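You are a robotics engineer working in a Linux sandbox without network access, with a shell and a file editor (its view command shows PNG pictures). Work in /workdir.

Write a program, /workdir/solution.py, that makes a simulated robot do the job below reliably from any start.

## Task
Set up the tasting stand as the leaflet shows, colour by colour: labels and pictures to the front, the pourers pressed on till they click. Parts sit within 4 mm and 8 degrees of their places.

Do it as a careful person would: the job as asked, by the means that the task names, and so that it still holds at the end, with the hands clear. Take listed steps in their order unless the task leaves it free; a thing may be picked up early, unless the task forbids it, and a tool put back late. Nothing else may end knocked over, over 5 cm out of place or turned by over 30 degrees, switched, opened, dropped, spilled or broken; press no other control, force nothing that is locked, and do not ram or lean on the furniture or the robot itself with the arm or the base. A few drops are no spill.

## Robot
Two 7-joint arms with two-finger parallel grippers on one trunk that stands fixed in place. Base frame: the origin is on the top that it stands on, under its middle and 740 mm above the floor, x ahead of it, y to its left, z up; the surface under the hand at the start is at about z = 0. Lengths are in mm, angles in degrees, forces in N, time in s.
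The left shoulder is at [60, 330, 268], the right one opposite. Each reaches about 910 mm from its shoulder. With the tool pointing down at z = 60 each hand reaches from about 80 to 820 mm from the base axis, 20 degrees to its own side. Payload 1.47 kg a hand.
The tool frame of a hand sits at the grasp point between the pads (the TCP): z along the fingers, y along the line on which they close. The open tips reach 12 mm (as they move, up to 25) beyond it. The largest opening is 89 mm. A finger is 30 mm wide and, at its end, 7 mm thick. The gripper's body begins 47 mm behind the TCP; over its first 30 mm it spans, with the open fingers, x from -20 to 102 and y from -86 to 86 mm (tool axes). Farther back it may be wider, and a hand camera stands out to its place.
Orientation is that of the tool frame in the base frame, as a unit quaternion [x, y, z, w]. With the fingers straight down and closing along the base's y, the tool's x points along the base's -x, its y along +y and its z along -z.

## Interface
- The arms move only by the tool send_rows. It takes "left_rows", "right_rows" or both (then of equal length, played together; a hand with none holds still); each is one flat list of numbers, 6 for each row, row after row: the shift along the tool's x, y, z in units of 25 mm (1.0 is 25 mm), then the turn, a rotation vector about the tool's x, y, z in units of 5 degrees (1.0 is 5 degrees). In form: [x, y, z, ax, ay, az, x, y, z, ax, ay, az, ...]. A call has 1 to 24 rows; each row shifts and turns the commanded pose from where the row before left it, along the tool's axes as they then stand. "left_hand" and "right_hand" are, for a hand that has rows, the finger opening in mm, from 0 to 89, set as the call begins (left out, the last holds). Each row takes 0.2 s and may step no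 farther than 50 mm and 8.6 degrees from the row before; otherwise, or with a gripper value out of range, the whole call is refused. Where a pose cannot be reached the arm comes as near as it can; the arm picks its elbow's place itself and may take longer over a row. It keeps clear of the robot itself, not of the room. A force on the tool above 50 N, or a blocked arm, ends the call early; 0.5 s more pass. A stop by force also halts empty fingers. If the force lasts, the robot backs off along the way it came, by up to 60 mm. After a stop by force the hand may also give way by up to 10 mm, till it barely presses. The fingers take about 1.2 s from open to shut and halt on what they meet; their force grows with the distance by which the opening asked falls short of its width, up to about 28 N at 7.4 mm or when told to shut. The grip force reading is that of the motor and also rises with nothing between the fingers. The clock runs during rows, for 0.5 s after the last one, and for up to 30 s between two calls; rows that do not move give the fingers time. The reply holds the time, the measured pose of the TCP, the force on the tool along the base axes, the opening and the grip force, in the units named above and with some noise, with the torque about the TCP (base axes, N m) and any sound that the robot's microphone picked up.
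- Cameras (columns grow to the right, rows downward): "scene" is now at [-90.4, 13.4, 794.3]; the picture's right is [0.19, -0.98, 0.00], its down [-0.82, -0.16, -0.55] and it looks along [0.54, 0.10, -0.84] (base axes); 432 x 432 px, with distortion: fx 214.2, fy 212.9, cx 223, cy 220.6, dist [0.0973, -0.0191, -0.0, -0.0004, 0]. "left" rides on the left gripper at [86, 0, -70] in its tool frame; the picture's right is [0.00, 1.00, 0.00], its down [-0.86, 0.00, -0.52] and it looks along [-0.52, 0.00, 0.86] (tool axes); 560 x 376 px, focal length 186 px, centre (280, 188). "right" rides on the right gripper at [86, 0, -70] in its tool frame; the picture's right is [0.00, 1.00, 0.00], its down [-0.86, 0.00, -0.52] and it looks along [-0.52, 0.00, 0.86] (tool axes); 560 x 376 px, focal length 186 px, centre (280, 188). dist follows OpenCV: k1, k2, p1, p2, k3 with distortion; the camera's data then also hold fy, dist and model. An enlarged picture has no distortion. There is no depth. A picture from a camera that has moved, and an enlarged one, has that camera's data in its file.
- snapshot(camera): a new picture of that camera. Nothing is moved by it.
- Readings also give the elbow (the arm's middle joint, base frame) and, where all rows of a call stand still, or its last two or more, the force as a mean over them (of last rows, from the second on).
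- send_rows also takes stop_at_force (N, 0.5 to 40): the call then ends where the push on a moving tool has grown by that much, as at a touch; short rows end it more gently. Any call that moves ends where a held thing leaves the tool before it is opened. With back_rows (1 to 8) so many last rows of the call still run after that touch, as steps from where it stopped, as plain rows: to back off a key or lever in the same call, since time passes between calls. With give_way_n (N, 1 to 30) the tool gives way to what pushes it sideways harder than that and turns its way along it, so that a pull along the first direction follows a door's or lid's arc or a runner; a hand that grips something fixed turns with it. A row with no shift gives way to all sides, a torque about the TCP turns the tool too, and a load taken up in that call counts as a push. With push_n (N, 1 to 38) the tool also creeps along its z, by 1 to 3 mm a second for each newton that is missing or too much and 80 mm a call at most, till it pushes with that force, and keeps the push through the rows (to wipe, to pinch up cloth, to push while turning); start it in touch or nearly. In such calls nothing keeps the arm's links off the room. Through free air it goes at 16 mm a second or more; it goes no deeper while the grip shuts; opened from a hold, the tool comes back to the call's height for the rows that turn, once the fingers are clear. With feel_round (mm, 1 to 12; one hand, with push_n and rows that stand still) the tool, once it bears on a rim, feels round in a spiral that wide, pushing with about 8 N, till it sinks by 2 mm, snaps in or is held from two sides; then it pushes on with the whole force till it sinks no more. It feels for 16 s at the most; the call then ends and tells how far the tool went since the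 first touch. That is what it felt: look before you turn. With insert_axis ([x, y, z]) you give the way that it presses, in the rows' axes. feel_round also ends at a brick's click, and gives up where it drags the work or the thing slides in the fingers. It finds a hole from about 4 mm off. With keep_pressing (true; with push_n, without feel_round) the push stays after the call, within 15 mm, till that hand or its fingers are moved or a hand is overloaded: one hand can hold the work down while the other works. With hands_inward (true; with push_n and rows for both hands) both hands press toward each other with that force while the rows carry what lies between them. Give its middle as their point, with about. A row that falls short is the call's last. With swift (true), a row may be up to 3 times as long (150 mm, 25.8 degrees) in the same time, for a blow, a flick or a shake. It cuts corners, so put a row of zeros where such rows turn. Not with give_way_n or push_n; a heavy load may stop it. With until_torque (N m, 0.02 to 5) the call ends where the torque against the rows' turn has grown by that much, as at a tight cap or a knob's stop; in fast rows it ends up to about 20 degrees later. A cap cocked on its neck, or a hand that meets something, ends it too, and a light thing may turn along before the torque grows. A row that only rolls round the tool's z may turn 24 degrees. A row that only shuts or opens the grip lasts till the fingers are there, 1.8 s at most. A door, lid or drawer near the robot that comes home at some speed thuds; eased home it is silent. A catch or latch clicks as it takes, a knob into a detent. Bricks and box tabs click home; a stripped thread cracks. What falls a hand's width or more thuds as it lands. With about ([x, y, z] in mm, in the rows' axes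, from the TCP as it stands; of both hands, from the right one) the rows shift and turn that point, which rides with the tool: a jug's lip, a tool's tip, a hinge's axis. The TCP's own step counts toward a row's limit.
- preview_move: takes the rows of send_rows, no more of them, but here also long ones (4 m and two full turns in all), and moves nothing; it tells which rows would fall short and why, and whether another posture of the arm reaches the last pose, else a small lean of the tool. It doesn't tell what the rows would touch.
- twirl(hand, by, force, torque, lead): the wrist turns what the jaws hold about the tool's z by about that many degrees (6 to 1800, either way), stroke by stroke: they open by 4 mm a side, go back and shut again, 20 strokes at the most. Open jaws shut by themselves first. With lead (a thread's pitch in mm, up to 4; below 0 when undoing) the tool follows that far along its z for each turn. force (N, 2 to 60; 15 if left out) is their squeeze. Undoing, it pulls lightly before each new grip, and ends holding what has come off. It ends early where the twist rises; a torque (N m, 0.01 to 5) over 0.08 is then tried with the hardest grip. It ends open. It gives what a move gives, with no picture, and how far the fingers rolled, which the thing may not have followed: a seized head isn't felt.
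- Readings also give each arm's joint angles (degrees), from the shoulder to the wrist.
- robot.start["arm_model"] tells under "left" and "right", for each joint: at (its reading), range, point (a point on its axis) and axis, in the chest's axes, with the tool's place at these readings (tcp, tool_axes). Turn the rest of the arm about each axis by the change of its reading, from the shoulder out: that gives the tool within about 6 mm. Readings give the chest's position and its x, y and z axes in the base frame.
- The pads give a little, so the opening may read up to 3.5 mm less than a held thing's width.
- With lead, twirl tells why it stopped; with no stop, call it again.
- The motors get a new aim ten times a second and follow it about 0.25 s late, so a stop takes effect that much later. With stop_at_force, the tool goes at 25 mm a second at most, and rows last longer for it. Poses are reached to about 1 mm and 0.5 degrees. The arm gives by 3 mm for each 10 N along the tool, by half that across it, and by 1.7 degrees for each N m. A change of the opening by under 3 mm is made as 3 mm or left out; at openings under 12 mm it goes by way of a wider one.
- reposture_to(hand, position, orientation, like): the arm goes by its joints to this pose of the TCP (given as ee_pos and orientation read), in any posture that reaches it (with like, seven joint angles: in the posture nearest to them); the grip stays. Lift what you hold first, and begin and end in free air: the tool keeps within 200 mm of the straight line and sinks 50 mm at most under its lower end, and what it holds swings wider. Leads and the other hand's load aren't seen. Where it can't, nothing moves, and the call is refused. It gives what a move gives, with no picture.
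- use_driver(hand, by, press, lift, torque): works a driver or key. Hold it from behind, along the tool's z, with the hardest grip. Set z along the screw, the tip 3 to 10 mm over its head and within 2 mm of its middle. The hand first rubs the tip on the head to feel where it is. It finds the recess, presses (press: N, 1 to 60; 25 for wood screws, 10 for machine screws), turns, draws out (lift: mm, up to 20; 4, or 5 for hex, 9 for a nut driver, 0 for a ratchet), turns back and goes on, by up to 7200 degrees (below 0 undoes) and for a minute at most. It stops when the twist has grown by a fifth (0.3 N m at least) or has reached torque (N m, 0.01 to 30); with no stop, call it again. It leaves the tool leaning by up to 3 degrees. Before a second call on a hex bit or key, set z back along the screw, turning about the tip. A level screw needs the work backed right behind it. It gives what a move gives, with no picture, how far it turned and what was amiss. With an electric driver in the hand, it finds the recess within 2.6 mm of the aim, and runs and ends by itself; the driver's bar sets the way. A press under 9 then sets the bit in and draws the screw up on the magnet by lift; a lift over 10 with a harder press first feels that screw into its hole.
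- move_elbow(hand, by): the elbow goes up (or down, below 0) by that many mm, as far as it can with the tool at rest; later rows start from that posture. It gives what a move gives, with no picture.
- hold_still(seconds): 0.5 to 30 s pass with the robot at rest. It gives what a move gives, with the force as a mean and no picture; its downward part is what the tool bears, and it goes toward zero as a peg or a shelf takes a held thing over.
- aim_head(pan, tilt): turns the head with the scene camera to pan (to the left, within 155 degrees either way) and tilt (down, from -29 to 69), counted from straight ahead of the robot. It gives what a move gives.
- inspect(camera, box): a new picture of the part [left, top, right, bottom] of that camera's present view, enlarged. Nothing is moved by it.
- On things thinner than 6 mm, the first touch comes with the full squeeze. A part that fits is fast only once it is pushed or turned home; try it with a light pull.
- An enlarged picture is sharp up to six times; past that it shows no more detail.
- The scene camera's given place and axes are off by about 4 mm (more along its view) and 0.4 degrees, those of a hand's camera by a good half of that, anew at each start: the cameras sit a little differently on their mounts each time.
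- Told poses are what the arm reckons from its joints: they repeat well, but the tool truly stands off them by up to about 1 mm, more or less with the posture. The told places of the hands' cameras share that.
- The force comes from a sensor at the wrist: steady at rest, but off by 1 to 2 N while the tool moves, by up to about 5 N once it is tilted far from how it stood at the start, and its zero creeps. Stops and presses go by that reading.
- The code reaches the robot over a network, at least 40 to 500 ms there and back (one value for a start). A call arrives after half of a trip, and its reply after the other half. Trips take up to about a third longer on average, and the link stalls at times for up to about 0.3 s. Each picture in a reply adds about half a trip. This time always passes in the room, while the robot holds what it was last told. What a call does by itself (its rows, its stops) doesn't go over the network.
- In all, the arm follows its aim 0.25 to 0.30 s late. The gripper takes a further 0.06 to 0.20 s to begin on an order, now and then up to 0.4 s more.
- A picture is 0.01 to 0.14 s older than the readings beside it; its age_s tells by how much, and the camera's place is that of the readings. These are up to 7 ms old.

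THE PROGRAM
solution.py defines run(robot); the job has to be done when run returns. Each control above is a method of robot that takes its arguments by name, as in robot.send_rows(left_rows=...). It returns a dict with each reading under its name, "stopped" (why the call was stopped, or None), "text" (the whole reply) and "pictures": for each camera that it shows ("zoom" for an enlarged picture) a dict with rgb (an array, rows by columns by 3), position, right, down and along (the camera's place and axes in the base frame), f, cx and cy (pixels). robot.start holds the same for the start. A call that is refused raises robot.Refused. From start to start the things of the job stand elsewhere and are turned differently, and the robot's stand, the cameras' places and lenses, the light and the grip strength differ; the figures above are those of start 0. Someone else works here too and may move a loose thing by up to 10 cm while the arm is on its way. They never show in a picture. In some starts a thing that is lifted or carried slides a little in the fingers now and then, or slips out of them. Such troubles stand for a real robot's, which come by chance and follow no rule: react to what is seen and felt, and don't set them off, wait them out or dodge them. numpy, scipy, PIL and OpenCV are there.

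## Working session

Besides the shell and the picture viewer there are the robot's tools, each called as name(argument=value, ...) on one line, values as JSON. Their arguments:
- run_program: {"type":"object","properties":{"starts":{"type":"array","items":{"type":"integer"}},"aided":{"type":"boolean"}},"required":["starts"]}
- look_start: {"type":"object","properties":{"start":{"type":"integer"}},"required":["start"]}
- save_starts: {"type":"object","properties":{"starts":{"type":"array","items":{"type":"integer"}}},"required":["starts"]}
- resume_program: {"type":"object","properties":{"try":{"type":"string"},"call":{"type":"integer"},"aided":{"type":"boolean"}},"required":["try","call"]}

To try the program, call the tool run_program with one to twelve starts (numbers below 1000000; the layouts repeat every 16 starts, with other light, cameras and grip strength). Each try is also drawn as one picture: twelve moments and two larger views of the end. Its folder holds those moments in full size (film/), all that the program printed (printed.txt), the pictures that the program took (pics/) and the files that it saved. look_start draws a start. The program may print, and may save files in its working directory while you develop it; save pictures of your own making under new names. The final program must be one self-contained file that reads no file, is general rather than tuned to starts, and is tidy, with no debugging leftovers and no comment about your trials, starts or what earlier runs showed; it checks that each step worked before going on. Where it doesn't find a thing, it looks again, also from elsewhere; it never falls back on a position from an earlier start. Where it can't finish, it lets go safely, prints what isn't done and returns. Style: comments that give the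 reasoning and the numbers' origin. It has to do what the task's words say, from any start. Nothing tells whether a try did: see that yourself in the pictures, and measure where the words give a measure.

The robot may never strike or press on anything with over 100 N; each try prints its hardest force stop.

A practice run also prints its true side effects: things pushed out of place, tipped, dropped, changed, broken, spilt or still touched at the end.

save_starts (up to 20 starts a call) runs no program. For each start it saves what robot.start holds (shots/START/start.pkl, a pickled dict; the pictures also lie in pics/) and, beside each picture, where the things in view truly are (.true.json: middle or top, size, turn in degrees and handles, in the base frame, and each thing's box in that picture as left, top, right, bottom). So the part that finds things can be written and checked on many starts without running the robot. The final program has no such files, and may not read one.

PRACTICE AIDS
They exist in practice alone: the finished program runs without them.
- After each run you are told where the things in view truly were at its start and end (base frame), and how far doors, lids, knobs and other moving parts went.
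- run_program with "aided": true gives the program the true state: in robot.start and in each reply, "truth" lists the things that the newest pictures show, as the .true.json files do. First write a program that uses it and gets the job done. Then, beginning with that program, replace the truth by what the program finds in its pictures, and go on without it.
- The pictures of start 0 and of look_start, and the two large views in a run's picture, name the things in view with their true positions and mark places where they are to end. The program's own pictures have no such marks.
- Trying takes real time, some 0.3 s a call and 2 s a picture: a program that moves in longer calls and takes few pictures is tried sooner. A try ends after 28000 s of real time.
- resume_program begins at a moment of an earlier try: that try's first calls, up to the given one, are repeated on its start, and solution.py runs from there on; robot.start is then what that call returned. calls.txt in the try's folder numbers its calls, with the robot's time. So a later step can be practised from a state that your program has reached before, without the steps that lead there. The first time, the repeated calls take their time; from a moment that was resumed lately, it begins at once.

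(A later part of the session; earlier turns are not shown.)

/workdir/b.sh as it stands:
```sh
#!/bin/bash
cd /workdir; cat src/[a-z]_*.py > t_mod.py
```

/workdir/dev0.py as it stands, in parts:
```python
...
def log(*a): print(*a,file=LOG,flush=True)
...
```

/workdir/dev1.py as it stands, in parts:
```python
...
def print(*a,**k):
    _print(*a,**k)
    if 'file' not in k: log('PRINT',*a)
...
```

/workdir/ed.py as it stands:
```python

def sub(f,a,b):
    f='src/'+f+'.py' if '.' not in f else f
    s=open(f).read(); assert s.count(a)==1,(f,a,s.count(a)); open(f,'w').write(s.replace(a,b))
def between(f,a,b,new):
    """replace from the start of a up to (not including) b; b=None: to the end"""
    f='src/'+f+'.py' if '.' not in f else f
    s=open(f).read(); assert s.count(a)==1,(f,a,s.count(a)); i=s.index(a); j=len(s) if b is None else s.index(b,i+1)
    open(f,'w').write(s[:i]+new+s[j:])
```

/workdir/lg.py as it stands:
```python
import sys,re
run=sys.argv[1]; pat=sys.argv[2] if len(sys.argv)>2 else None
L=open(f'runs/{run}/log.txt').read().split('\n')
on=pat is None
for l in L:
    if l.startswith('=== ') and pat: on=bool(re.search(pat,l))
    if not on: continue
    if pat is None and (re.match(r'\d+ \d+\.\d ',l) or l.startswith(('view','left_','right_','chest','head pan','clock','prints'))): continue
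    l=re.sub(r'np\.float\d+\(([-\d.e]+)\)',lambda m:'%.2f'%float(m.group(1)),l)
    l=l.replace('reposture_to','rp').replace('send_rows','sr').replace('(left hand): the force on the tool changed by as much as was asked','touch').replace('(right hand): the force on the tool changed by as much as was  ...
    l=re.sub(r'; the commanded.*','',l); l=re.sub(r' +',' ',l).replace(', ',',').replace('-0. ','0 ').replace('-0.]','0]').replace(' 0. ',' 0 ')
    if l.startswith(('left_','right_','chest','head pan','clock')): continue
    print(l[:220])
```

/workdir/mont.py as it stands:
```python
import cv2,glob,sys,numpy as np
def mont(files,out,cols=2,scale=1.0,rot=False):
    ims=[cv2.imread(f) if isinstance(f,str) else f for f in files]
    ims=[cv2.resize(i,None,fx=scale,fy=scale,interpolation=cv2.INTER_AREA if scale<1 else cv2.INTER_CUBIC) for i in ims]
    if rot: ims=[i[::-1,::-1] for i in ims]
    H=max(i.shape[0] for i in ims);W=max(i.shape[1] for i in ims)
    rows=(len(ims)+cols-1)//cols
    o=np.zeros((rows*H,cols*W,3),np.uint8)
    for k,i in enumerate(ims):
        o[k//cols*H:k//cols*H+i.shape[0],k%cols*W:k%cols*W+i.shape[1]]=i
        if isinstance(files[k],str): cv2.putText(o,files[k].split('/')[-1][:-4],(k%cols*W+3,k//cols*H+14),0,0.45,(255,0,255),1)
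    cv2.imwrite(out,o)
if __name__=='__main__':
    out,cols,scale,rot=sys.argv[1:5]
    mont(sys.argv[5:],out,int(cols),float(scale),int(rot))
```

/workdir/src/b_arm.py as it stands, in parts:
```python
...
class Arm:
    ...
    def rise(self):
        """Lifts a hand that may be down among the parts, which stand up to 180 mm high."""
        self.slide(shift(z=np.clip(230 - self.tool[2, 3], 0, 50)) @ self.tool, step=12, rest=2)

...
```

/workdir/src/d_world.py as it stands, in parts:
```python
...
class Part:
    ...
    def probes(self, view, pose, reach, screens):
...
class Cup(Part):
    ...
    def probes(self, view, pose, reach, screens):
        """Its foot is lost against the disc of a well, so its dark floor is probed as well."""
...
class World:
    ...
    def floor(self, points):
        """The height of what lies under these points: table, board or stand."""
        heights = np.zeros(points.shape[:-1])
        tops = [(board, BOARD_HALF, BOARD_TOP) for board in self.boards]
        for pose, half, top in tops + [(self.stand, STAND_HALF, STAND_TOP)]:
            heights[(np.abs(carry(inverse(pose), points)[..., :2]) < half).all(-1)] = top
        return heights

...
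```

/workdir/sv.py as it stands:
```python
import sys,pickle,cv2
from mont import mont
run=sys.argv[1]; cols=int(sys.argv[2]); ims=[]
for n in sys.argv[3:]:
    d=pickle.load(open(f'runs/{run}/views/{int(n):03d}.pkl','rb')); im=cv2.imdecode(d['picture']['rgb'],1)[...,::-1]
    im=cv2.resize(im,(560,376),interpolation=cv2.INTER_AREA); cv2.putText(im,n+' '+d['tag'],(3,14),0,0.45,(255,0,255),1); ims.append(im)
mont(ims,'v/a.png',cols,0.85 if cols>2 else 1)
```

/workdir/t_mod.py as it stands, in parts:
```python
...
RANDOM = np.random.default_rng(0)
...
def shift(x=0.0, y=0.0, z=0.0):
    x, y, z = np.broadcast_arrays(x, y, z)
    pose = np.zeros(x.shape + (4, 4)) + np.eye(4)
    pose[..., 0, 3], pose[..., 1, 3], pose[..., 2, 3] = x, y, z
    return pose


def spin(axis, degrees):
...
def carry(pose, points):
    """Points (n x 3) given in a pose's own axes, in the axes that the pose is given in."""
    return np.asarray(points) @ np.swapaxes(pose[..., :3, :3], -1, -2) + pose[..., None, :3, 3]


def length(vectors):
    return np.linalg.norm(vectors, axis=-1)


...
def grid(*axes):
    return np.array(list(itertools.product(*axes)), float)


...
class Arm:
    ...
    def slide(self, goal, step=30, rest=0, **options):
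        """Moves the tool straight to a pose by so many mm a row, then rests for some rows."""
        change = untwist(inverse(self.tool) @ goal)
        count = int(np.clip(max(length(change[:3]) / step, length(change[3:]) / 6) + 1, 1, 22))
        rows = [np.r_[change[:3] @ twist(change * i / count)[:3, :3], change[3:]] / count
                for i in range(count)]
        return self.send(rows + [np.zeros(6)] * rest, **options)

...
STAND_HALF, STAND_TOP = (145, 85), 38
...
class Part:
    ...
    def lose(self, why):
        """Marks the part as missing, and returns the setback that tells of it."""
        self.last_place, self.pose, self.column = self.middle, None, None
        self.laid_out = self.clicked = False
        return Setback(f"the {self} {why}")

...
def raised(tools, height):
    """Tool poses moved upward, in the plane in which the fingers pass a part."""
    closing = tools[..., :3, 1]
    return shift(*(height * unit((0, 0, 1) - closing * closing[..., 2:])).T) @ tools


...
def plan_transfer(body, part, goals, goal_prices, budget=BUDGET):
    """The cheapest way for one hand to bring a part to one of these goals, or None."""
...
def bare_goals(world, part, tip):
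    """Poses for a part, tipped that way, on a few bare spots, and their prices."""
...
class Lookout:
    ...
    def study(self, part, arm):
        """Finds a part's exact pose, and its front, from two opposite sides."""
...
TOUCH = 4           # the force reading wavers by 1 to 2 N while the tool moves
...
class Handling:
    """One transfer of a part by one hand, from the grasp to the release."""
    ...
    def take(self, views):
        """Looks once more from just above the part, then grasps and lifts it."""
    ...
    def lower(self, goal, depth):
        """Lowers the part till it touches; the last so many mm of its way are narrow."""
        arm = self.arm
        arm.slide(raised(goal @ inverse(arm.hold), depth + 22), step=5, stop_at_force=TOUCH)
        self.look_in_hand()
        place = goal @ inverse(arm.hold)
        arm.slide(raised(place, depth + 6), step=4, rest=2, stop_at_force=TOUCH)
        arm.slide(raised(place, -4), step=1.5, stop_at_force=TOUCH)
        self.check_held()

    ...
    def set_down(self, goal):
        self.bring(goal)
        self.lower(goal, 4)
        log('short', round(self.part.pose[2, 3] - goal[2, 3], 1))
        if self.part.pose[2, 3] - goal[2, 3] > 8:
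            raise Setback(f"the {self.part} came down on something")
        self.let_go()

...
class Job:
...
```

```bash
cd /workdir && export OMP_NUM_THREADS=1 && sed -n '660,675p;695,740p' runs/030_start42/log.txt | sed 's/np.float64//g; s/ \+/ /g; s/\[[-0-9]*, [-0-9]*, [-0-9]*, [-0-9, ]*\]//' | grep -vE "^ off|reposture" | cut -c1-150 | head -32; python lg.py 030_start34 "orange tile call 362" | cut -c1-170 | grep -vE " rp |^ off"; python sv.py 030_start34 3 82 83 85 86
```

```text
short 0.0
471 716.6 send_rows right [546.4, -470.1, 29.6] F [0.5, 0.3, 1.3] w 37.2 0.1  {'right_hand': 37.0} 
472 718.4 send_rows right [545.9, -470.8, 109.2] F [0.8, 0.4, 1.3] w 37.2 0.0  {} 
=== advance black pourer call 472 view 96 cpu 195
view 96 study black pourer
view 97 study black pourer
study black pourer 0.73 ((0.726470487396033), (0.7750462322847416))
 studied err [ 0.5 0.3 -0.1] tilt 0/0 yaw -16/165
 plan right cost 1.5 w 28 open 46 tilt 0 tcp [ 0. -0. 28.] goal [ 419. -176. 126.] lean 0
478 728.3 send_rows right [545.5, -491.4, 123.1] F [0.5, 0.3, 0.6] w 46.4 0.1  {'right_hand': 46.0} 
view 101 look_round 
view 102 look_round 
gone [(0.87, 'orange tile'), (1.0, 'blue tile'), (1.0, 'green tile')] 4
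stock: missing []
=== advance black pourer call 507 view 103 cpu 200
view 103 study black pourer
view 104 study black pourer
study black pourer 0.72 ((0.7169106318654751), (0.7426808938270477))
 studied err [-0. 0.2 -0.1] tilt 0/0 yaw -8/166
 plan right cost 1.7 w 28 open 46 tilt 0 tcp [ 0. -0. 28.] goal [ 419. -176. 126.] lean 0
513 772.8 send_rows right [556.6, -555.9, 119.9] F [0.6, 0.5, 0.4] w 46.0 0.0  {'right_hand': 46.0} 
view 105 glance 
gone [(0.84, 'black pourer')] 1
view 106 take black pourer
hover 0.74 [ 0.2 -0.2 0. 0. -0. 0. ]
517 776.7 send_rows right [558.2, -545.8, 85.8] F [0.2, 0.3, 0.0] w 46.0 0.1  {} 
518 779.7 send_rows right [557.9, -545.4, 27.4] F [0.2, 0.3, 0.1] w 46.0 0.1  {'stop_at_force': 8} 
519 781.1 send_rows right [558.3, -546.0, 27.6] F [0.3, 0.4, 0.4] w 27.6 23.9  {'right_hand': 22.0} 
520 781.9 send_rows right [558.3, -546.0, 27.6] F [0.2, 0.2, 0.3] w 27.6 23.6  {'right_hand': 19.0} 
521 783.8 send_rows right [557.7, -545.6, 99.3] F [0.4, 0.0, 0.0] w 27.6 23.5  {} 
view 107 set_in black pourer
stand 0.81 [ 0.2 -0.3 -0. 0. 0. -0. ]
=== advance orange tile call 362 view 82 cpu 159
view 82 study orange tile
view 83 study orange tile
study orange tile 0.75 (0.75,0.63)
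prints [0.055 0.074]
header 0.08512856
 studied err [ 0.1 0 -0.3] tilt 0/0 yaw -60/-60
 plan right cost 2.3 w 48 open 66 tilt 0 tcp [0 0 29.] goal [ 477. -173. 0.] lean 0
367 578.8 sr right [404.4,-341.9,118.7] F [0.1,-0.3,-0.4] w 66.5 0.1 [-2,-11,11,149,-28,48,-62] {'right_hand': 66.0} 
view 84 glance 
gone [(0.5,'blue tile'),(0.52,'orange tile'),(0.96,'yellow tile')] 4
view 85 take orange tile
hover 0.8 [ 0.2 0.5 -0.1 0 0 0.1]
371 585.6 sr right [402.9,-336.3,80.0] F [0.0,-0.3,-0.4] w 66.5 0.0 [-5,-8,4,154,1,34,148] {} 
372 588.1 sr right [403.1,-336.1,37.7] F [0.0,-0.3,-0.4] w 66.5 0.1 [-5,0,4,155,1,26,148] {'stop_at_force': 8} 
373 590.0 sr right [403.2,-336.1,37.9] F [0.1,-0.2,-0.3] w 47.9 27.8 [-5,0,4,155,1,26,148] {'right_hand': 39.0} 
374 591.7 sr right [402.6,-336.4,95.8] F [0.3,-0.3,-0.9] w 47.9 27.4 [-5,-11,4,153,2,38,148] {} 
376 595.4 sr right [477.3,-173.5,55.1] F [0.1,-0.3,-0.7] w 47.9 27.1 [3,13,17,133,-7,34,116] {'stop_at_force': 4} 
view 86 look_in_hand orange tile
inhand 0.7 0.84 [ 1.4 0 -5.1 0 -5.8 0 ]
 held err [ 0.3 2.8 -5.1] tilt 5/0 yaw 0/0
378 597.5 sr right [477.9,-174.0,44.3] F [0.2,-0.3,-0.8] w 47.9 27.4 [8,16,14,131,-16,37,125] {'stop_at_force': 4} 
379 600.2 sr right [478.0,-174.2,30.0] F [0.0,-0.3,-0.9] w 47.9 27.5 [8,18,14,132,-17,34,126] {'stop_at_force': 4} 
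short -4.4
380 601.2 sr right [478.0,-174.2,29.9] F [0.1,-0.3,-0.4] w 56.8 0.1 [8,18,14,131,-17,35,125] {'right_hand': 57.0} 
381 603.1 sr right [478.0,-174.1,110.6] F [0.0,-0.1,-0.4] w 56.8 0.1 [7,7,16,129,-10,47,119] {} 
```

View /workdir/v/a.png

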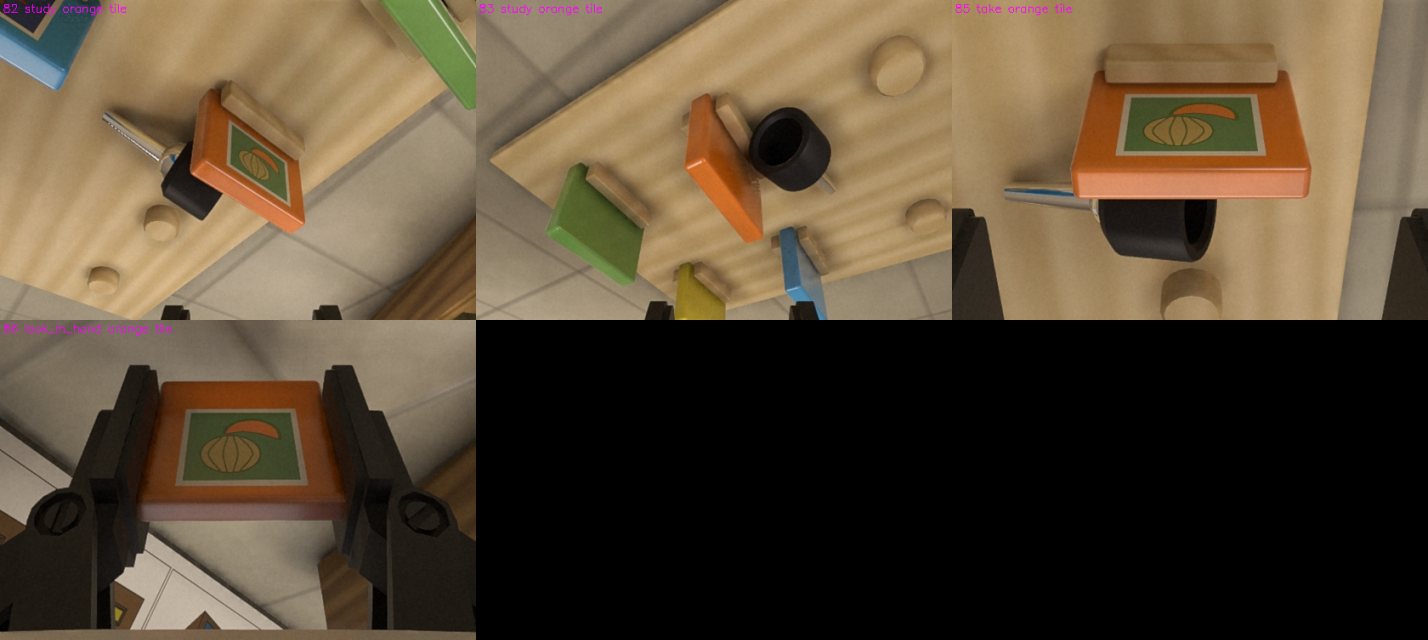

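```bash
cd /workdir && export OMP_NUM_THREADS=1 && grep -B32 -A12 "short -20.9" runs/030_start34/log.txt | sed 's/np.float64//g; s/ \+/ /g; s/\[[-0-9]*, [-0-9]*, [-0-9]*, [-0-9, ]*\]//' | grep -vE "^ off|reposture" | cut -c1-170; grep -E "plan" runs/030_start34/log.txt | sed -n 14,20p
```

```text
  plan right cost 1.6 w 39 open 57 tilt 8 tcp [ 0.  1. 44.] goal [302. -79.  30.] lean 0
  plan right cost 2.2 w 39 open 57 tilt 8 tcp [ 1. -0. 44.] goal [ 264. -138.   30.] lean 0
  plan left cost 8.1 w 50 open 68 tilt 90 tcp [-14.  15.  25.] goal [212. 198.  27.] lean 85
  plan left cost 4.1 w 39 open 57 tilt 30 tcp [-8.  0. 45.] goal [ 227. -198.   30.] lean 0
  plan right cost 1.7 w 9 open 27 tilt 8 tcp [-1.  0. 50.] goal [290.  12.  26.] lean 0
  plan right cost 1.3 w 9 open 27 tilt 0 tcp [-0.  0. 48.] goal [253. -48.  26.] lean 0
  plan right cost 1.7 w 9 open 27 tilt 0 tcp [-0.  0. 50.] goal [ 215. -107.   26.] lean 0
```

```bash
cd /workdir && export OMP_NUM_THREADS=1 && grep -B26 -A14 "short 20.9" runs/030_start34/log.txt | sed 's/np.float64//g; s/ \+/ /g; s/\[[-0-9]*, [-0-9]*, [-0-9]*, [-0-9, ]*\]//' | grep -vE "reposture" | cut -c1-170; grep -h "^short" runs/0{21,22,25,26,27,28,29,30}_*/log.txt | awk '{print int($2+100.5)-100}' | sort -n | uniq -c | tr '\n' ';' | sed 's/ \+/ /g'
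```

```text
gone [(0.5, 'blue bottle'), (0.7, 'yellow bottle'), (0.91, 'orange cup')] 7
view 23 take yellow bottle
hover 0.6 [ 0.5 -0.4 0.1 -0. -0. -0. ]
138 190.2 send_rows right [242.9, 192.1, 168.4] F [0.3, -0.1, 0.2] w 54.1 0.1  {} 
 off [ 0.1 -0.2 0.3]
139 193.9 send_rows right [244.0, 192.2, 95.0] F [0.3, -0.1, -0.1] w 54.1 0.0  {'stop_at_force': 8} 
 off [ 1.2 -0.1 0.7]
140 195.3 send_rows right [244.2, 192.3, 95.4] F [0.2, 0.4, 0.4] w 36.0 23.9  {'right_hand': 27.0} 
141 197.6 send_rows right [244.1, 192.5, 184.8] F [0.1, -0.1, -1.9] w 36.0 24.3  {} 
 off [ 0.3 -0.4 0.6]
view 24 set_in yellow bottle
stand 0.88 [0.5 0.3 0. 0. 0. 0. ]
145 202.0 send_rows right [393.0, -54.3, 146.5] F [0.2, 0.0, -2.1] w 36.0 23.7  {'stop_at_force': 4} 
 off [-0. -0. 0.1]
view 25 look_in_hand yellow bottle
inhand 0.58 0.58 [ 0.3 -0.1 -1.2 0. -0.2 0. ]
 held err [-0.2 -0.1 0.1] tilt 0/1 yaw -123/-123
147 205.1 send_rows right [392.5, -53.9, 130.4] F [0.4, 0.0, -1.8] w 36.0 23.8  {'stop_at_force': 4} 
 off [-0.5 0.4 -0. ]
148 207.5 send_rows right [392.8, -54.0, 121.3] F [0.4, -0.3, -1.9] w 36.0 23.9  {'stop_at_force': 4} stopped in row 9 (right hand): the force on the tool changed by as m
 off [-0.2 0.3 24.9]
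view 26 look_in_hand yellow bottle
inhand 0.59 0.59 [ 0. -0.1 0.6 0. -0.2 0. ]
 held err [-0.2 -0. -0.1] tilt 0/1 yaw -122/-123
short 20.9
150 211.7 send_rows right [392.4, -54.2, 100.4] F [0.3, -0.2, -1.9] w 36.0 23.8  {'push_n': 10, 'feel_round': 4, 'insert_axis': [-0.26901468495497644, -0.0032784457205074
felt ['the right tool went since the first touch: [-0.9, -0.3, -20.6]', 'stopped in row 2 (right hand): it sank and bears again, or is held from two sides; the commanded 
short -0.0
151 212.8 send_rows right [392.5, -54.0, 100.6] F [0.1, -0.3, 0.1] w 45.6 0.1  {'right_hand': 45.0} 
152 214.8 send_rows right [392.5, -53.4, 180.6] F [0.1, -0.2, -0.1] w 45.6 0.1  {} 
 off [-0.6 -0.3 0. ]
view 27 set_in yellow bottle
placed 0.65 [ 0.3 -0.5 0.5 -0. 0. 0.4]
 set err [0.2 0.7 0.5] tilt 0/0 yaw -122/-122
=== advance orange bottle call 153 view 28 cpu 131
view 28 study orange bottle
view 29 study orange bottle
 2 -5; 2 -4; 11 -3; 18 -2; 47 -1; 298 0; 134 1; 94 2; 8 3; 7 4; 3 5; 1 6; 1 7; 1 8; 4 10; 9 11; 18 12; 5 13; 6 18; 3 19; 8 20; 23 21; 1 22; 1 23; 3 24; 3 25; 11 26; 1 27; 2 29; 5 32; 1 33; 11 37; 22 38; 15 39; 8 40; 3 41; 1 46;
```

```bash
cd /workdir && cat > /tmp/e.py <<'EOF'
import sys; sys.path.insert(0,'/workdir')
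from ed import *
sub('i_hand','''        arm.slide(raised(place, -4), step=1.5, stop_at_force=TOUCH)''','''        arm.slide(raised(place, -9), step=1.5, stop_at_force=TOUCH)''')
EOF
python /tmp/e.py && ./b.sh && ./mk.sh t_mod.py dev0.py dev1.py; cat > o.sh <<'EOF'
#!/bin/bash
cd /workdir; export OMP_NUM_THREADS=1; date
python ov.py $(cd runs; ls -d $1_*) | grep -vE "REFUSED|room|found|plan |no clear way|is set up" | cut -c1-170
for r in runs/$1_*; do grep -c "heard: snap" $r/log.txt; done | tr '\n' ' '
EOF
chmod +x o.sh
```

```text
(no output)
```

run_program(starts=[16,17,24,27], aided=true)

```text
start 16: the program ran to its end; ended at 1144 s after 693 calls; force stops 0; side effects: none; picture: runs/031_start16/film.png
truly, at the start (base frame, mm): tasting stand middle [419.0, 130.0, 19.0], turned -84.0 degrees; yellow sample bottle middle [661.0, 396.0, 18.0], turned -10.0 degrees; yellow liqueur cup middle [513.0, 414.0, 34.0], turned -30.0 degrees; yellow picture tile middle [218.0, -237.0, 30.0], turned -88.0 degrees; orange sample bottle middle [556.0, 580.0, 18.0], turned 99.0 degrees; orange liqueur cup middle [357.0, 333.0, 34.0], turned 146.0 degrees; orange picture tile middle [284.0, -144.0, 30.0], turned -88.0 degrees; green sample bottle middle [429.0, 333.0, 72.0], turned -125.0 degrees; green liqueur cup middle [422.0, 398.0, 34.0], turned 176.0 degrees; green picture tile middle [214.0, -147.0, 30.0], turned -88.0 degrees; blue sample bottle middle [653.0, 346.0, 18.0], turned -5.0 degrees; blue liqueur cup middle [325.0, 435.0, 34.0], turned 76.0 degrees; blue picture tile middle [287.0, -234.0, 30.0], turned -88.0 degrees; black pourer middle [424.0, -138.0, 36.0], turned -88.0 degrees; black pourer middle [427.0, -228.0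, 36.0], turned -88.0 degrees; black pourer middle [354.0, -141.0, 36.0], turned -88.0 degrees
truly, at the end (base frame, mm): tasting stand middle [419.0, 130.0, 19.0], turned -84.0 degrees; yellow sample bottle middle [461.0, 240.0, 77.0], turned -85.0 degrees; yellow liqueur cup middle [403.0, 234.0, 55.0], turned -11.0 degrees; yellow picture tile middle [344.0, 229.0, 47.0], turned -84.0 degrees; orange sample bottle middle [469.0, 171.0, 77.0], turned -85.0 degrees; orange liqueur cup middle [411.0, 164.0, 55.0], turned -37.0 degrees; orange picture tile middle [351.0, 159.0, 47.0], turned -83.0 degrees; green sample bottle middle [476.0, 101.0, 77.0], turned -87.0 degrees; green liqueur cup middle [416.0, 95.0, 55.0], turned -124.0 degrees; green picture tile middle [359.0, 89.0, 47.0], turned -84.0 degrees; blue sample bottle middle [484.0, 32.0, 77.0], turned -84.0 degrees; blue liqueur cup middle [424.0, 24.0, 55.0], turned -121.0 degrees; blue picture tile middle [366.0, 20.0, 47.0], turned -84.0 degrees; black pourer middle [484.0, 32.0, 153.0], turned 118.0 degrees; black pourer middle [476.0, 101.0, 153.0], turned -174.0 degrees; black pourer middle [461.0, 240.0, 153.0], turned -154.0 degrees
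The tasting stand is set up.

start 17: the program ran to its end; ended at 985 s after 578 calls; force stops 0; side effects: none; picture: runs/031_start17/film.png
truly, at the start (base frame, mm): tasting stand middle [323.0, -91.0, 19.0], turned -63.0 degrees; yellow sample bottle middle [327.0, 279.0, 72.0], turned -77.0 degrees; yellow liqueur cup middle [253.0, 199.0, 34.0], turned 174.0 degrees; yellow picture tile middle [304.0, -454.0, 30.0], turned -69.0 degrees; orange sample bottle middle [382.0, 416.0, 18.0], turned 102.0 degrees; orange liqueur cup middle [219.0, 118.0, 34.0], turned -98.0 degrees; orange picture tile middle [338.0, -346.0, 30.0], turned -69.0 degrees; green sample bottle middle [354.0, 164.0, 72.0], turned -126.0 degrees; green liqueur cup middle [259.0, 263.0, 34.0], turned -77.0 degrees; green picture tile middle [272.0, -370.0, 30.0], turned -69.0 degrees; blue sample bottle middle [410.0, 235.0, 72.0], turned -177.0 degrees; blue liqueur cup middle [169.0, 245.0, 34.0], turned -167.0 degrees; blue picture tile middle [369.0, -430.0, 30.0], turned -69.0 degrees; black pourer middle [469.0, -296.0, 36.0], turned -69.0 degrees; black pourer middle [500.0, -380.0, 36.0], turned -69.0 degrees; black pourer middle [403.0, -321.0, 36.0], turned -69.0 degrees
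truly, at the end (base frame, mm): tasting stand middle [323.0, -91.0, 19.0], turned -63.0 degrees; yellow sample bottle middle [323.0, 27.0, 77.0], turned -64.0 degrees; yellow liqueur cup middle [269.0, 0.0, 55.0], turned 8.0 degrees; yellow picture tile middle [218.0, -27.0, 47.0], turned -63.0 degrees; orange sample bottle middle [356.0, -37.0, 77.0], turned -63.0 degrees; orange liqueur cup middle [301.0, -64.0, 55.0], turned -63.0 degrees; orange picture tile middle [250.0, -90.0, 47.0], turned -62.0 degrees; green sample bottle middle [388.0, -97.0, 77.0], turned -63.0 degrees; green liqueur cup middle [335.0, -126.0, 55.0], turned 47.0 degrees; green picture tile middle [282.0, -152.0, 47.0], turned -63.0 degrees; blue sample bottle middle [420.0, -160.0, 77.0], turned -63.0 degrees; blue liqueur cup middle [366.0, -185.0, 55.0], turned 75.0 degrees; blue picture tile middle [315.0, -214.0, 47.0], turned -63.0 degrees; black pourer middle [356.0, -37.0, 153.0], turned -42.0 degrees; black pourer middle [323.0, 27.0, 153.0], turned 155.0 degrees; black pourer middle [420.0, -160.0, 153.0], turned 39.0 degrees
The tasting stand is set up.

start 24: the program ran to its end; ended at 1024 s after 623 calls; force stops 0; side effects: none; picture: runs/031_start24/film.png
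truly, at the start (base frame, mm): tasting stand middle [325.0, 54.0, 19.0], turned -11.0 degrees; yellow sample bottle middle [443.0, 476.0, 72.0], turned -17.0 degrees; yellow liqueur cup middle [307.0, 371.0, 34.0], turned 139.0 degrees; yellow picture tile middle [301.0, -255.0, 30.0], turned -76.0 degrees; orange sample bottle middle [230.0, 556.0, 18.0], turned 94.0 degrees; orange picture tile middle [346.0, -151.0, 30.0], turned -76.0 degrees; green sample bottle middle [373.0, 358.0, 72.0], turned -78.0 degrees; green liqueur cup middle [293.0, 463.0, 34.0], turned -170.0 degrees; green picture tile middle [279.0, -168.0, 30.0], turned -76.0 degrees; blue sample bottle middle [352.0, 463.0, 72.0], turned -55.0 degrees; blue picture tile middle [369.0, -238.0, 30.0], turned -76.0 degrees; black pourer middle [482.0, -116.0, 36.0], turned -76.0 degrees; black pourer middle [504.0, -203.0, 36.0], turned -76.0 degrees; black pourer middle [414.0, -133.0, 36.0], turned -76.0 degrees; black pourer middle [437.0, -221.0, 36.0], turned -76.0 degrees; leaflet middle [612.0, 122.0, 133.0], turned -76.0 degrees
truly, at the end (base frame, mm): tasting stand middle [325.0, 54.0, 19.0], turned -11.0 degrees; yellow sample bottle middle [233.0, 127.0, 77.0], turned -12.0 degrees; yellow liqueur cup middle [221.0, 67.0, 55.0], turned -11.0 degrees; yellow picture tile middle [210.0, 11.0, 47.0], turned -11.0 degrees; orange sample bottle middle [301.0, 114.0, 77.0], turned -11.0 degrees; orange liqueur cup middle [291.0, 55.0, 55.0], turned 82.0 degrees; orange picture tile middle [279.0, -2.0, 47.0], turned -10.0 degrees; green sample bottle middle [371.0, 100.0, 77.0], turned -11.0 degrees; green liqueur cup middle [359.0, 42.0, 55.0], turned 68.0 degrees; green picture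 tile middle [348.0, -16.0, 47.0], turned -10.0 degrees; blue sample bottle middle [440.0, 87.0, 77.0], turned -11.0 degrees; blue liqueur cup middle [428.0, 29.0, 55.0], turned -62.0 degrees; blue picture tile middle [417.0, -29.0, 47.0], turned -11.0 degrees; black pourer middle [301.0, 114.0, 153.0], turned 51.0 degrees; black pourer middle [371.0, 100.0, 153.0], turned -38.0 degrees; black pourer middle [440.0, 87.0, 153.0], turned 77.0 degrees
The tasting stand is set up.

start 27: the program ran to its end; ended at 1176 s after 669 calls; force stops 0; side effects: none; picture: runs/031_start27/film.png
truly, at the start (base frame, mm): tasting stand middle [343.0, 45.0, 19.0], turned -104.0 degrees; yellow sample bottle middle [404.0, 385.0, 72.0], turned -89.0 degrees; yellow liqueur cup middle [460.0, 366.0, 34.0], turned -94.0 degrees; yellow picture tile middle [189.0, -298.0, 30.0], turned -85.0 degrees; orange sample bottle middle [493.0, 536.0, 18.0], turned 89.0 degrees; orange liqueur cup middle [205.0, 310.0, 34.0], turned -56.0 degrees; orange picture tile middle [251.0, -202.0, 30.0], turned -85.0 degrees; green sample bottle middle [379.0, 274.0, 72.0], turned -18.0 degrees; green liqueur cup middle [303.0, 388.0, 34.0], turned -87.0 degrees; green picture tile middle [181.0, -209.0, 30.0], turned -85.0 degrees; blue sample bottle middle [448.0, 305.0, 72.0], turned -87.0 degrees; blue picture tile middle [259.0, -292.0, 30.0], turned -85.0 degrees; black pourer middle [390.0, -190.0, 36.0], turned -85.0 degrees; black pourer middle [398.0, -279.0, 36.0], turned -85.0 degrees; black pourer middle [321.0, -196.0, 36.0], turned -85.0 degrees; black pourer middle [329.0, -286.0, 36.0], turned -85.0 degrees
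truly, at the end (base frame, mm): tasting stand middle [343.0, 45.0, 19.0], turned -104.0 degrees; yellow sample bottle middle [421.0, 133.0, 77.0], turned -105.0 degrees; yellow liqueur cup middle [363.0, 148.0, 55.0], turned 42.0 degrees; yellow picture tile middle [306.0, 162.0, 47.0], turned -104.0 degrees; orange sample bottle middle [405.0, 64.0, 77.0], turned -104.0 degrees; orange liqueur cup middle [346.0, 80.0, 55.0], turned -166.0 degrees; orange picture tile middle [289.0, 94.0, 47.0], turned -104.0 degrees; green sample bottle middle [388.0, -4.0, 77.0], turned -103.0 degrees; green liqueur cup middle [328.0, 12.0, 55.0], turned 146.0 degrees; green picture tile middle [272.0, 26.0, 47.0], turned -104.0 degrees; blue sample bottle middle [369.0, -69.0, 77.0], turned -103.0 degrees; blue liqueur cup middle [312.0, -58.0, 55.0], turned 29.0 degrees; blue picture tile middle [254.0, -41.0, 47.0], turned -104.0 degrees; black pourer middle [405.0, 64.0, 153.0], turned 81.0 degrees; black pourer middle [369.0, -69.0, 153.0], turned 16.0 degrees; black pourer middle [421.0, 133.0, 153.0], turned -30.0 degrees
The tasting stand is set up.
```

```bash
cd /workdir && ./o.sh 031
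```

```text
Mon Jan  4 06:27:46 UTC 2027
## 031_start16
yellow bottle call 131 view 27 cpu 145
yellow bottle call 151 view 32 cpu 150
yellow bottle call 173 view 37 cpu 152
    186 293.6 w 53.4 0.1 [-31,0,-5,126,12,53,-74] dq 23 STRAY [-53. 0. 18. 127. 12. 53. -74.] 
    187 295.0 w 53.4 0.2 [-31,2,-5,125,10,55,-99] dq 26 STRAY [-56. 1. 21. 125. 9. 54. -98.] 
orange bottle call 202 view 44 cpu 155
     held err [ 2.5 0. -0.7] tilt 0/1 yaw 0/-178
orange bottle call 224 view 49 cpu 158
    240 382.1 w 53.4 0.0 [-9,1,-23,127,14,46,18] dq 23 STRAY [-32. 1. -0. 127. 13. 46. 18.] 
    241 383.5 w 53.4 0.0 [-9,1,-22,127,11,46,3] dq 27 STRAY [-36. 1. 5. 127. 10. 45. 3.] 
blue bottle call 259 view 56 cpu 162
blue bottle call 280 view 61 cpu 166
green cup call 517 view 123 cpu 200
orange tile call 605 view 147 cpu 220
    felt
blue tile call 649 view 162 cpu 224
    felt
     held err [0.3 1.5 2.4] tilt 2/1 yaw -84/-84
  min: -F -27 -25 study 0.57 0.58 hover 0.61 0.64 stand 0.77 0.78 -short -10.9 -2.8 placed 0.6 0.66 inspect 0.64 0.64 neck 0.64 0.64 header 0.058 0.085
## 031_start17
orange bottle call 158 view 41 cpu 171
black pourer call 314 view 71 cpu 195
    felt
blue tile call 550 view 141 cpu 244
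  min: -F -22 -22 study 0.59 0.61 hover 0.65 0.67 stand 0.72 0.77 -short -12.0 -2.8 placed 0.65 0.7 inspect 0.57 0.58 neck 0.58 0.6 header 0.06 0.087
## 031_start24
orange bottle call 180 view 46 cpu 155
    felt
black pourer call 336 view 80 cpu 179
    felt
blue tile call 594 view 144 cpu 234
  min: -F -28 -27 study 0.55 0.56 hover 0.58 0.6 stand 0.75 0.75 -short -20.7 -12.8 placed 0.59 0.59 inspect 0.55 0.56 neck 0.51 0.52 header 0.058 0.086
## 031_start27
orange bottle call 202 view 46 cpu 162
black pourer call 241 view 57 cpu 167
    felt
black pourer call 275 view 66 cpu 173
    felt
black pourer call 329 view 75 cpu 183
    felt
blue cup call 506 view 120 cpu 222
blue tile call 632 view 152 cpu 235
  min: -F -29 -27 study 0.53 0.56 hover 0.58 0.59 stand 0.71 0.74 -short -12.0 -12.0 placed 0.61 0.67 inspect 0.53 0.55 neck 0.58 0.59 header 0.059 0.066
4 4 4 4 
```

```bash
cd /workdir && cat rs.py; grep -l "slipped" runs/*/printed.txt; grep -h "slipped" runs/*/printed.txt | sort | uniq -c; grep "=== advance" runs/031_start17/log.txt | tail -6;  grep "=== advance" runs/031_start24/log.txt | tail -5
```

```text
# usage: rs.py RUN CALL ATTEMPTS [extra.py]  -> solution.py that goes on from a saved state
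import sys,base64,os
run,call,n=sys.argv[1],int(sys.argv[2]),int(sys.argv[3])
os.system('./b.sh')
st=base64.b64encode(open(f'runs/{run}/views/state{call:04d}.pk','rb').read()).decode()
src=''.join(open(f).read() for f in('t_mod.py','dev0.py','dev1.py'))+f'''
import base64
def restored(robot):
    st=pickle.loads(base64.b64decode("{st}")); job=Job(robot); NC[0]={call}
    job.world.__dict__.update(st['world'])
    job.world.parts=[globals()[k](d['colour']) for k,d in st['parts']]
    for p,(k,d) in zip(job.world.parts,st['parts']): p.__dict__.update(d)
    for c,(seat,cast) in zip(job.body.cameras.values(),st['cams']): c.seat,c.cast=seat,cast
    job.left,job.right=job.body.arms
    job.body.working={{'left':job.left,'right':job.right}}.get(st['working'])
    return job
class Enough(Exception): pass
_run=run
def run(robot):
    job=restored(robot); left=[{n}]
    Lookout.find_surroundings=Lookout.survey=lambda self:None
    _attempt=Job.attempt
    def attempt(self,part):
        if not left[0]: raise Enough
        left[0]-=1; _attempt(self,part)
    Job.attempt=attempt
    try: job.work(); job.body.withdraw()
    except Enough: pass
    print('undone',[str(p) for p in job.world.parts if not p.column])
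'''+''.join(open(f).read() for f in sys.argv[4:])
open('solution.py','w').write(src)
runs/016_start8/printed.txt
runs/021_start4/printed.txt
runs/022_start13/printed.txt
      1 the green bottle has slipped out of the fingers
      1 the orange bottle has slipped out of the fingers
      1 the yellow cup has slipped out of the fingers
=== advance green cup call 430 view 104 cpu 220
=== advance blue cup call 453 view 111 cpu 226
=== advance yellow tile call 483 view 120 cpu 235
=== advance orange tile call 505 view 127 cpu 239
=== advance green tile call 528 view 134 cpu 242
=== advance blue tile call 550 view 141 cpu 244
=== advance blue cup call 475 view 112 cpu 218
=== advance yellow tile call 519 view 121 cpu 224
=== advance orange tile call 542 view 129 cpu 229
=== advance green tile call 566 view 136 cpu 231
=== advance blue tile call 594 view 144 cpu 234
```

```bash
cd /workdir && cat > /tmp/stage.py <<'EOF'

TIPS={'yellow':spin('x',-90),'orange':spin('x',90),'green':spin('y',90),'blue':None}
_adv=Job.advance
def adv(self,part,to_seat):
    if not (isinstance(part,Tile) and part.colour in TIPS): return _adv(self,part,to_seat=to_seat)
    tip=TIPS.pop(part.colour); w=self.world
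    views=self.lookout.study(part,self.body.working)
    if tip is None:
        goals=w.stand@shift(w.columns[part.colour]-10,-62,STAND_TOP+4.5)@spin('z',np.array([10,100,190,280.]))@spin('x',90)@shift(z=-21); prices=np.zeros(4)
    else:
        goals,prices=bare_goals(w,part,tip); prices=prices+RANDOM.uniform(0,3,len(prices))
    plan=plan_transfer(self.body,part,goals,prices,25)
    if plan is None: print('cannot stage',part); return
    h=Handling(self.lookout,part,plan); h.take(views); h.set_down(plan.goal); h.arm.rise()
    raise part.lose('was laid down for the test')
Job.advance=adv
EOF
python rs.py 031_start17 483 30 /tmp/stage.py
```

```text
(no output)
```

resume_program(try="031_start17", call=483, aided=true)

```text
start 17: the program ran to its end; ended at 2764 s after 1482 calls; force stops 0; side effects: none; picture: runs/032_start17/film.png
truly, at the start (base frame, mm): tasting stand middle [323.0, -91.0, 19.0], turned -63.0 degrees; yellow sample bottle middle [327.0, 279.0, 72.0], turned -77.0 degrees; yellow liqueur cup middle [253.0, 199.0, 34.0], turned 174.0 degrees; yellow picture tile middle [304.0, -454.0, 30.0], turned -69.0 degrees; orange sample bottle middle [382.0, 416.0, 18.0], turned 102.0 degrees; orange liqueur cup middle [219.0, 118.0, 34.0], turned -98.0 degrees; orange picture tile middle [338.0, -346.0, 30.0], turned -69.0 degrees; green sample bottle middle [354.0, 164.0, 72.0], turned -126.0 degrees; green liqueur cup middle [259.0, 263.0, 34.0], turned -77.0 degrees; green picture tile middle [272.0, -370.0, 30.0], turned -69.0 degrees; blue sample bottle middle [410.0, 235.0, 72.0], turned -177.0 degrees; blue liqueur cup middle [169.0, 245.0, 34.0], turned -167.0 degrees; blue picture tile middle [369.0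, -430.0, 30.0], turned -69.0 degrees; black pourer middle [469.0, -296.0, 36.0], turned -69.0 degrees; black pourer middle [500.0, -380.0, 36.0], turned -69.0 degrees; black pourer middle [403.0, -321.0, 36.0], turned -69.0 degrees
truly, at the end (base frame, mm): tasting stand middle [323.0, -91.0, 19.0], turned -63.0 degrees; yellow sample bottle middle [323.0, 27.0, 77.0], turned -64.0 degrees; yellow liqueur cup middle [269.0, 0.0, 55.0], turned 8.0 degrees; yellow picture tile middle [218.0, -27.0, 47.0], turned -63.0 degrees; orange sample bottle middle [356.0, -37.0, 77.0], turned -63.0 degrees; orange liqueur cup middle [316.0, -63.0, 59.0], turned -69.0 degrees; orange picture tile middle [539.0, -462.0, 21.0], turned -90.0 degrees; green sample bottle middle [388.0, -97.0, 77.0], turned -63.0 degrees; green liqueur cup middle [335.0, -126.0, 55.0], turned 47.0 degrees; green picture tile middle [139.0, 109.0, 5.0], turned -90.0 degrees; blue sample bottle middle [420.0, -160.0, 77.0], turned -63.0 degrees; blue liqueur cup middle [366.0, -185.0, 55.0], turned 75.0 degrees; blue picture tile middle [314.0, -214.0, 47.0], turned -63.0 degrees; black pourer middle [356.0, -37.0, 153.0], turned -42.0 degrees; black pourer middle [323.0, 27.0, 153.0], turned 155.0 degrees; black pourer middle [420.0, -160.0, 153.0], turned 39.0 degrees
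the yellow tile was laid down for the test
the orange tile was laid down for the test
the green tile came down on something
the green tile has been moved
the orange tile came down on something
the green tile is not where it was
the orange tile came down on something
the green tile is not where it was
the orange tile came down on something
the green tile is not where it was
the orange tile came down on something
the green tile is not where it was
the orange tile came down on something
the green tile is not where it was
the orange tile came down on something
the green tile is not where it was
the orange tile came down on something
the green tile is not where it was
the green tile was not found
the left arm was stopped (left hand): the held thing left the tool; the commanded pose is now the measured one
undone ['orange tile', 'green tile']
```

```bash
cd /workdir && grep -E "=== advance|  plan|  studied|  held|^short|^study|^inhand|PRINT|^prints|^header|BACK" runs/032_start17/log.txt | sed 's/np.float64//g; s/ \+/ /g; s/((.*//' | cut -c1-120 | head -130
```

```text
study yellow tile 0.76 
prints [0.024 0.072]
header 0.092502356
 studied err [ 0.4 -0.6 -0.3] tilt 0/0 yaw -69/-69
 plan right cost 9.9 w 48 open 66 tilt 60 tcp [ -0. -24. 26.] goal [ 447. -540. 4.] lean 90
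inhand 0.93 0.94 [ 0.1 -0. -0.1 0. -0. -0. ]
 held err [-0.1 -0. 0.2] tilt 89/90 yaw -30/-30
short -0.0
PRINT the yellow tile was laid down for the test
study orange tile 0.73 
prints [0.028 0.073]
header 0.08464527
 studied err [ 0.1 0.8 -0.2] tilt 0/0 yaw -70/-69
 plan right cost 8.4 w 48 open 66 tilt 30 tcp [ 0. 21. 32.] goal [ 586. -476. 4.] lean 90
inhand 0.8 0.95 [ 0.6 0. -2.6 0. 1.1 0. ]
 held err [ 0.4 -0.3 -1.8] tilt 91/90 yaw -120/-120
short -1.9
PRINT the orange tile was laid down for the test
study green tile 0.69 
prints [0.02 0.086]
header 0.059534866
 studied err [ 0.2 -0.2 -0.2] tilt 0/0 yaw -69/-69
 plan left cost 5.5 w 9 open 27 tilt 45 tcp [-28. 0. 46.] goal [ 157. -182. 4.] lean 90
inhand 0.77 0.85 [ 0.1 -0.1 -1.2 -0. -0.6 0. ]
 held err [-0.3 -0.1 -1.4] tilt 89/90 yaw 89/36
short 18.2
PRINT the green tile came down on something
study blue tile 0.67 
prints [0.021 0.076]
header 0.08670912
 studied err [0.5 0.1 0.4] tilt 0/0 yaw -69/-69
 plan right cost 10.7 w 48 open 66 tilt 60 tcp [ 0. 24. 29.] goal [ 329. -191. 43.] lean 89
PRINT the green tile has been moved
=== advance blue tile call 696 view 28 cpu 13
study blue tile 0.71 
prints [0.076 0.017]
header 0.08472119
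 studied err [0.9 0.5 0.1] tilt 0/0 yaw -69/-69
 plan right cost 1.4 w 9 open 27 tilt 0 tcp [ 0. -0. 50.] goal [ 314. -214. 26.] lean 0
inhand 0.85 0.92 [ 0.2 -0. 1. 0. 1.7 0. ]
 held err [-0.1 0.7 -0.1] tilt 0/1 yaw -63/-63
short 0.5
=== advance yellow tile call 717 view 35 cpu 15
study yellow tile 0.88 
prints [0.066 nan]
header 0.01566552
 studied err [-0.2 -0.5 -0.8] tilt 89/90 yaw -30/-30
 plan right cost 7.9 w 48 open 66 tilt 30 tcp [ -0. -21. 34.] goal [ 457. -522. 0.] lean 0
inhand 0.87 0.92 [-0.1 -0. -1.5 0. -3.7 -0. ]
 held err [ 0.2 -0.7 -0.4] tilt 0/1 yaw 180/179
short 0.0
=== advance yellow tile call 739 view 40 cpu 17
study yellow tile 0.8 
prints [0.014 0.074]
header 0.094196156
 studied err [-0.2 -0. -0.4] tilt 0/0 yaw 179/180
 plan right cost 1.2 w 9 open 27 tilt 0 tcp [-0. 0. 48.] goal [218. -27. 26.] lean 0
inhand 0.94 0.94 [ 0.1 -0. 0.1 -0. -0.3 0. ]
 held err [ 0.4 0.4 -0.1] tilt 0/0 yaw -63/-63
short -0.3
=== advance orange tile call 762 view 47 cpu 18
study orange tile 0.9 
prints [0.043 nan]
 studied err [ 0.2 -0.1 -0.4] tilt 89/90 yaw -120/-120
 plan right cost 3.1 w 42 open 60 tilt 90 tcp [ -0. -22. 21.] goal [ 542. -487. 4.] lean 90
inhand 0.94 0.96 [ 0.4 -0. -0.4 -0. -0.9 -0. ]
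 held err [-0.2 0.3 -0.1] tilt 90/90 yaw -30/-30
short 0.3
=== advance orange tile call 782 view 52 cpu 20
study orange tile 0.77 
prints [0.009 nan]
 studied err [ 0.8 -0.7 -0.4] tilt 90/90 yaw -30/-30
 plan right cost 7.1 w 48 open 66 tilt 60 tcp [ -0. -24. 26.] goal [ 538. -472. 0.] lean 0
inhand 0.81 0.83 [ 0.7 0. 0.2 -0. 1. -0. ]
 held err [ 0.1 -0.3 0. ] tilt 0/180 yaw -90/-90
short 0.3
=== advance orange tile call 804 view 57 cpu 21
study orange tile 0.85 
prints [0.011 0.07 ]
header 0.020781556
 studied err [ 0.9 -0.3 -0.4] tilt 179/180 yaw -90/-90
 plan right cost 3.6 w 9 open 27 tilt 150 tcp [-22. 0. 10.] goal [ 506. -490. 4.] lean 90
inhand 0.11 0.83 [-0.3 0. -5.1 0. 1.8 0. ]
 held err [ 1.7 -0.6 -5.5] tilt 88/90 yaw -0/170
short 14.8
BACK OUT
inhand 0.3 0.91 [ 0. -0. 1.1 -0. 7.8 0. ]
 held err [ 0.2 -3. -3.9] tilt 172/178 yaw -90/-90
short 0.7
PRINT the orange tile came down on something
=== advance green tile call 896 view 72 cpu 40
study green tile 0.0 (0, 0)
PRINT the green tile is not where it was
=== advance orange tile call 921 view 77 cpu 42
study orange tile 0.76 
prints [0.075 0.011]
header 0.019919204
 studied err [ 0.2 -0.1 -0.2] tilt 180/180 yaw -90/-90
 plan right cost 4.1 w 9 open 27 tilt 120 tcp [-25. 0. 10.] goal [ 505. -486. 4.] lean 90
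inhand 0.78 0.87 [ 0.1 -0.1 -1.2 -0. -3.7 0. ]
 held err [ 1.9 0.7 -1.1] tilt 86/90 yaw 31/-126
short 19.3
BACK OUT
inhand 0.68 0.74 [-0.1 0. 1.9 -0. 0.5 -0. ]
 held err [-0.1 2.3 0.6] tilt 179/179 yaw -90/-90
short 1.4
PRINT the orange tile came down on something
=== advance green tile call 1019 view 92 cpu 54
study green tile 0.0 (0, 0)
PRINT the green tile is not where it was
=== advance orange tile call 1047 view 97 cpu 56
study orange tile 0.85 
prints [0.073 0.013]
header 0.016447613
 studied err [ 1. -0.4 -0. ] tilt 180/180 yaw -90/-90
 plan right cost 4.2 w 9 open 27 tilt 150 tcp [-22. 0. 10.] goal [ 506. -490. 4.] lean 90
inhand 0.44 0.96 [ 0.1 0. -2.3 0. 3.5 0. ]
 held err [ 1.5 0.4 -2. ] tilt 86/90 yaw -0/26
short 18.7
BACK OUT
inhand 0.9 0.92 [ 0. -0. -0. -0. -0.2 0. ]
 held err [-0.4 -2.1 -1.5] tilt 179/177 yaw -90/-90
short 0.5
PRINT the orange tile came down on something
=== advance green tile call 1148 view 112 cpu 69
study green tile 0.0 (0, 0)
PRINT the green tile is not where it was
=== advance orange tile call 1174 view 117 cpu 71
study orange tile 0.85 
prints [0.068 0.013]
```

```bash
cd /workdir && cat > /tmp/e.py <<'EOF'
import sys; sys.path.insert(0,'/workdir')
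from ed import *
between('d_world','''        spine = np.concatenate([grid([0], [0], np.linspace(bottom, top, 7), [radius])''','''    def probes(self, view, pose, reach, screens):
        screens = screens''','''        slopes, lifts = np.abs(poses[..., 2, :2]), []
        for x, y, bottom, top, rounding in self.boxes:
            spine = carry(poses, grid([0], [0], np.linspace(bottom, top, 7)))
            under_spine = slopes @ (x - rounding, y - rounding) + rounding * length(slopes)
            lifts.append((floor(spine) - spine[..., 2]).max(-1) + under_spine)
        return shift(z=np.max(lifts, 0)) @ poses

''')
EOF
python /tmp/e.py && grep -n -A12 "def lowered" src/d_world.py && sed -i "s/    h=Handling(self.lookout,part,plan); h.take(views); h.set_down(plan.goal); h.arm.rise()/    h=Handling(self.lookout,part,plan)\n    try: h.take(views); h.set_down(plan.goal); h.arm.rise()\n    except Setback: h.back_out(); raise/" /tmp/stage.py && python rs.py 031_start17 483 30 /tmp/stage.py
```

```text
111:    def lowered(self, poses, floor):
112-        """The poses, each at the height at which the part touches what is under it."""
113-        slopes, lifts = np.abs(poses[..., 2, :2]), []
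114-        for x, y, bottom, top, rounding in self.boxes:
115-            spine = carry(poses, grid([0], [0], np.linspace(bottom, top, 7)))
116-            under_spine = slopes @ (x - rounding, y - rounding) + rounding * length(slopes)
117-            lifts.append((floor(spine) - spine[..., 2]).max(-1) + under_spine)
118-        return shift(z=np.max(lifts, 0)) @ poses
119-
120-    def probes(self, view, pose, reach, screens):
121-        screens = screens + self.solids(-4, pose)[:1]
122-        probes = [EdgeProbe(view, pose, silhouette(body, view, pose, 2), reach,
123-                            self.colour if coloured else None, screens)
```

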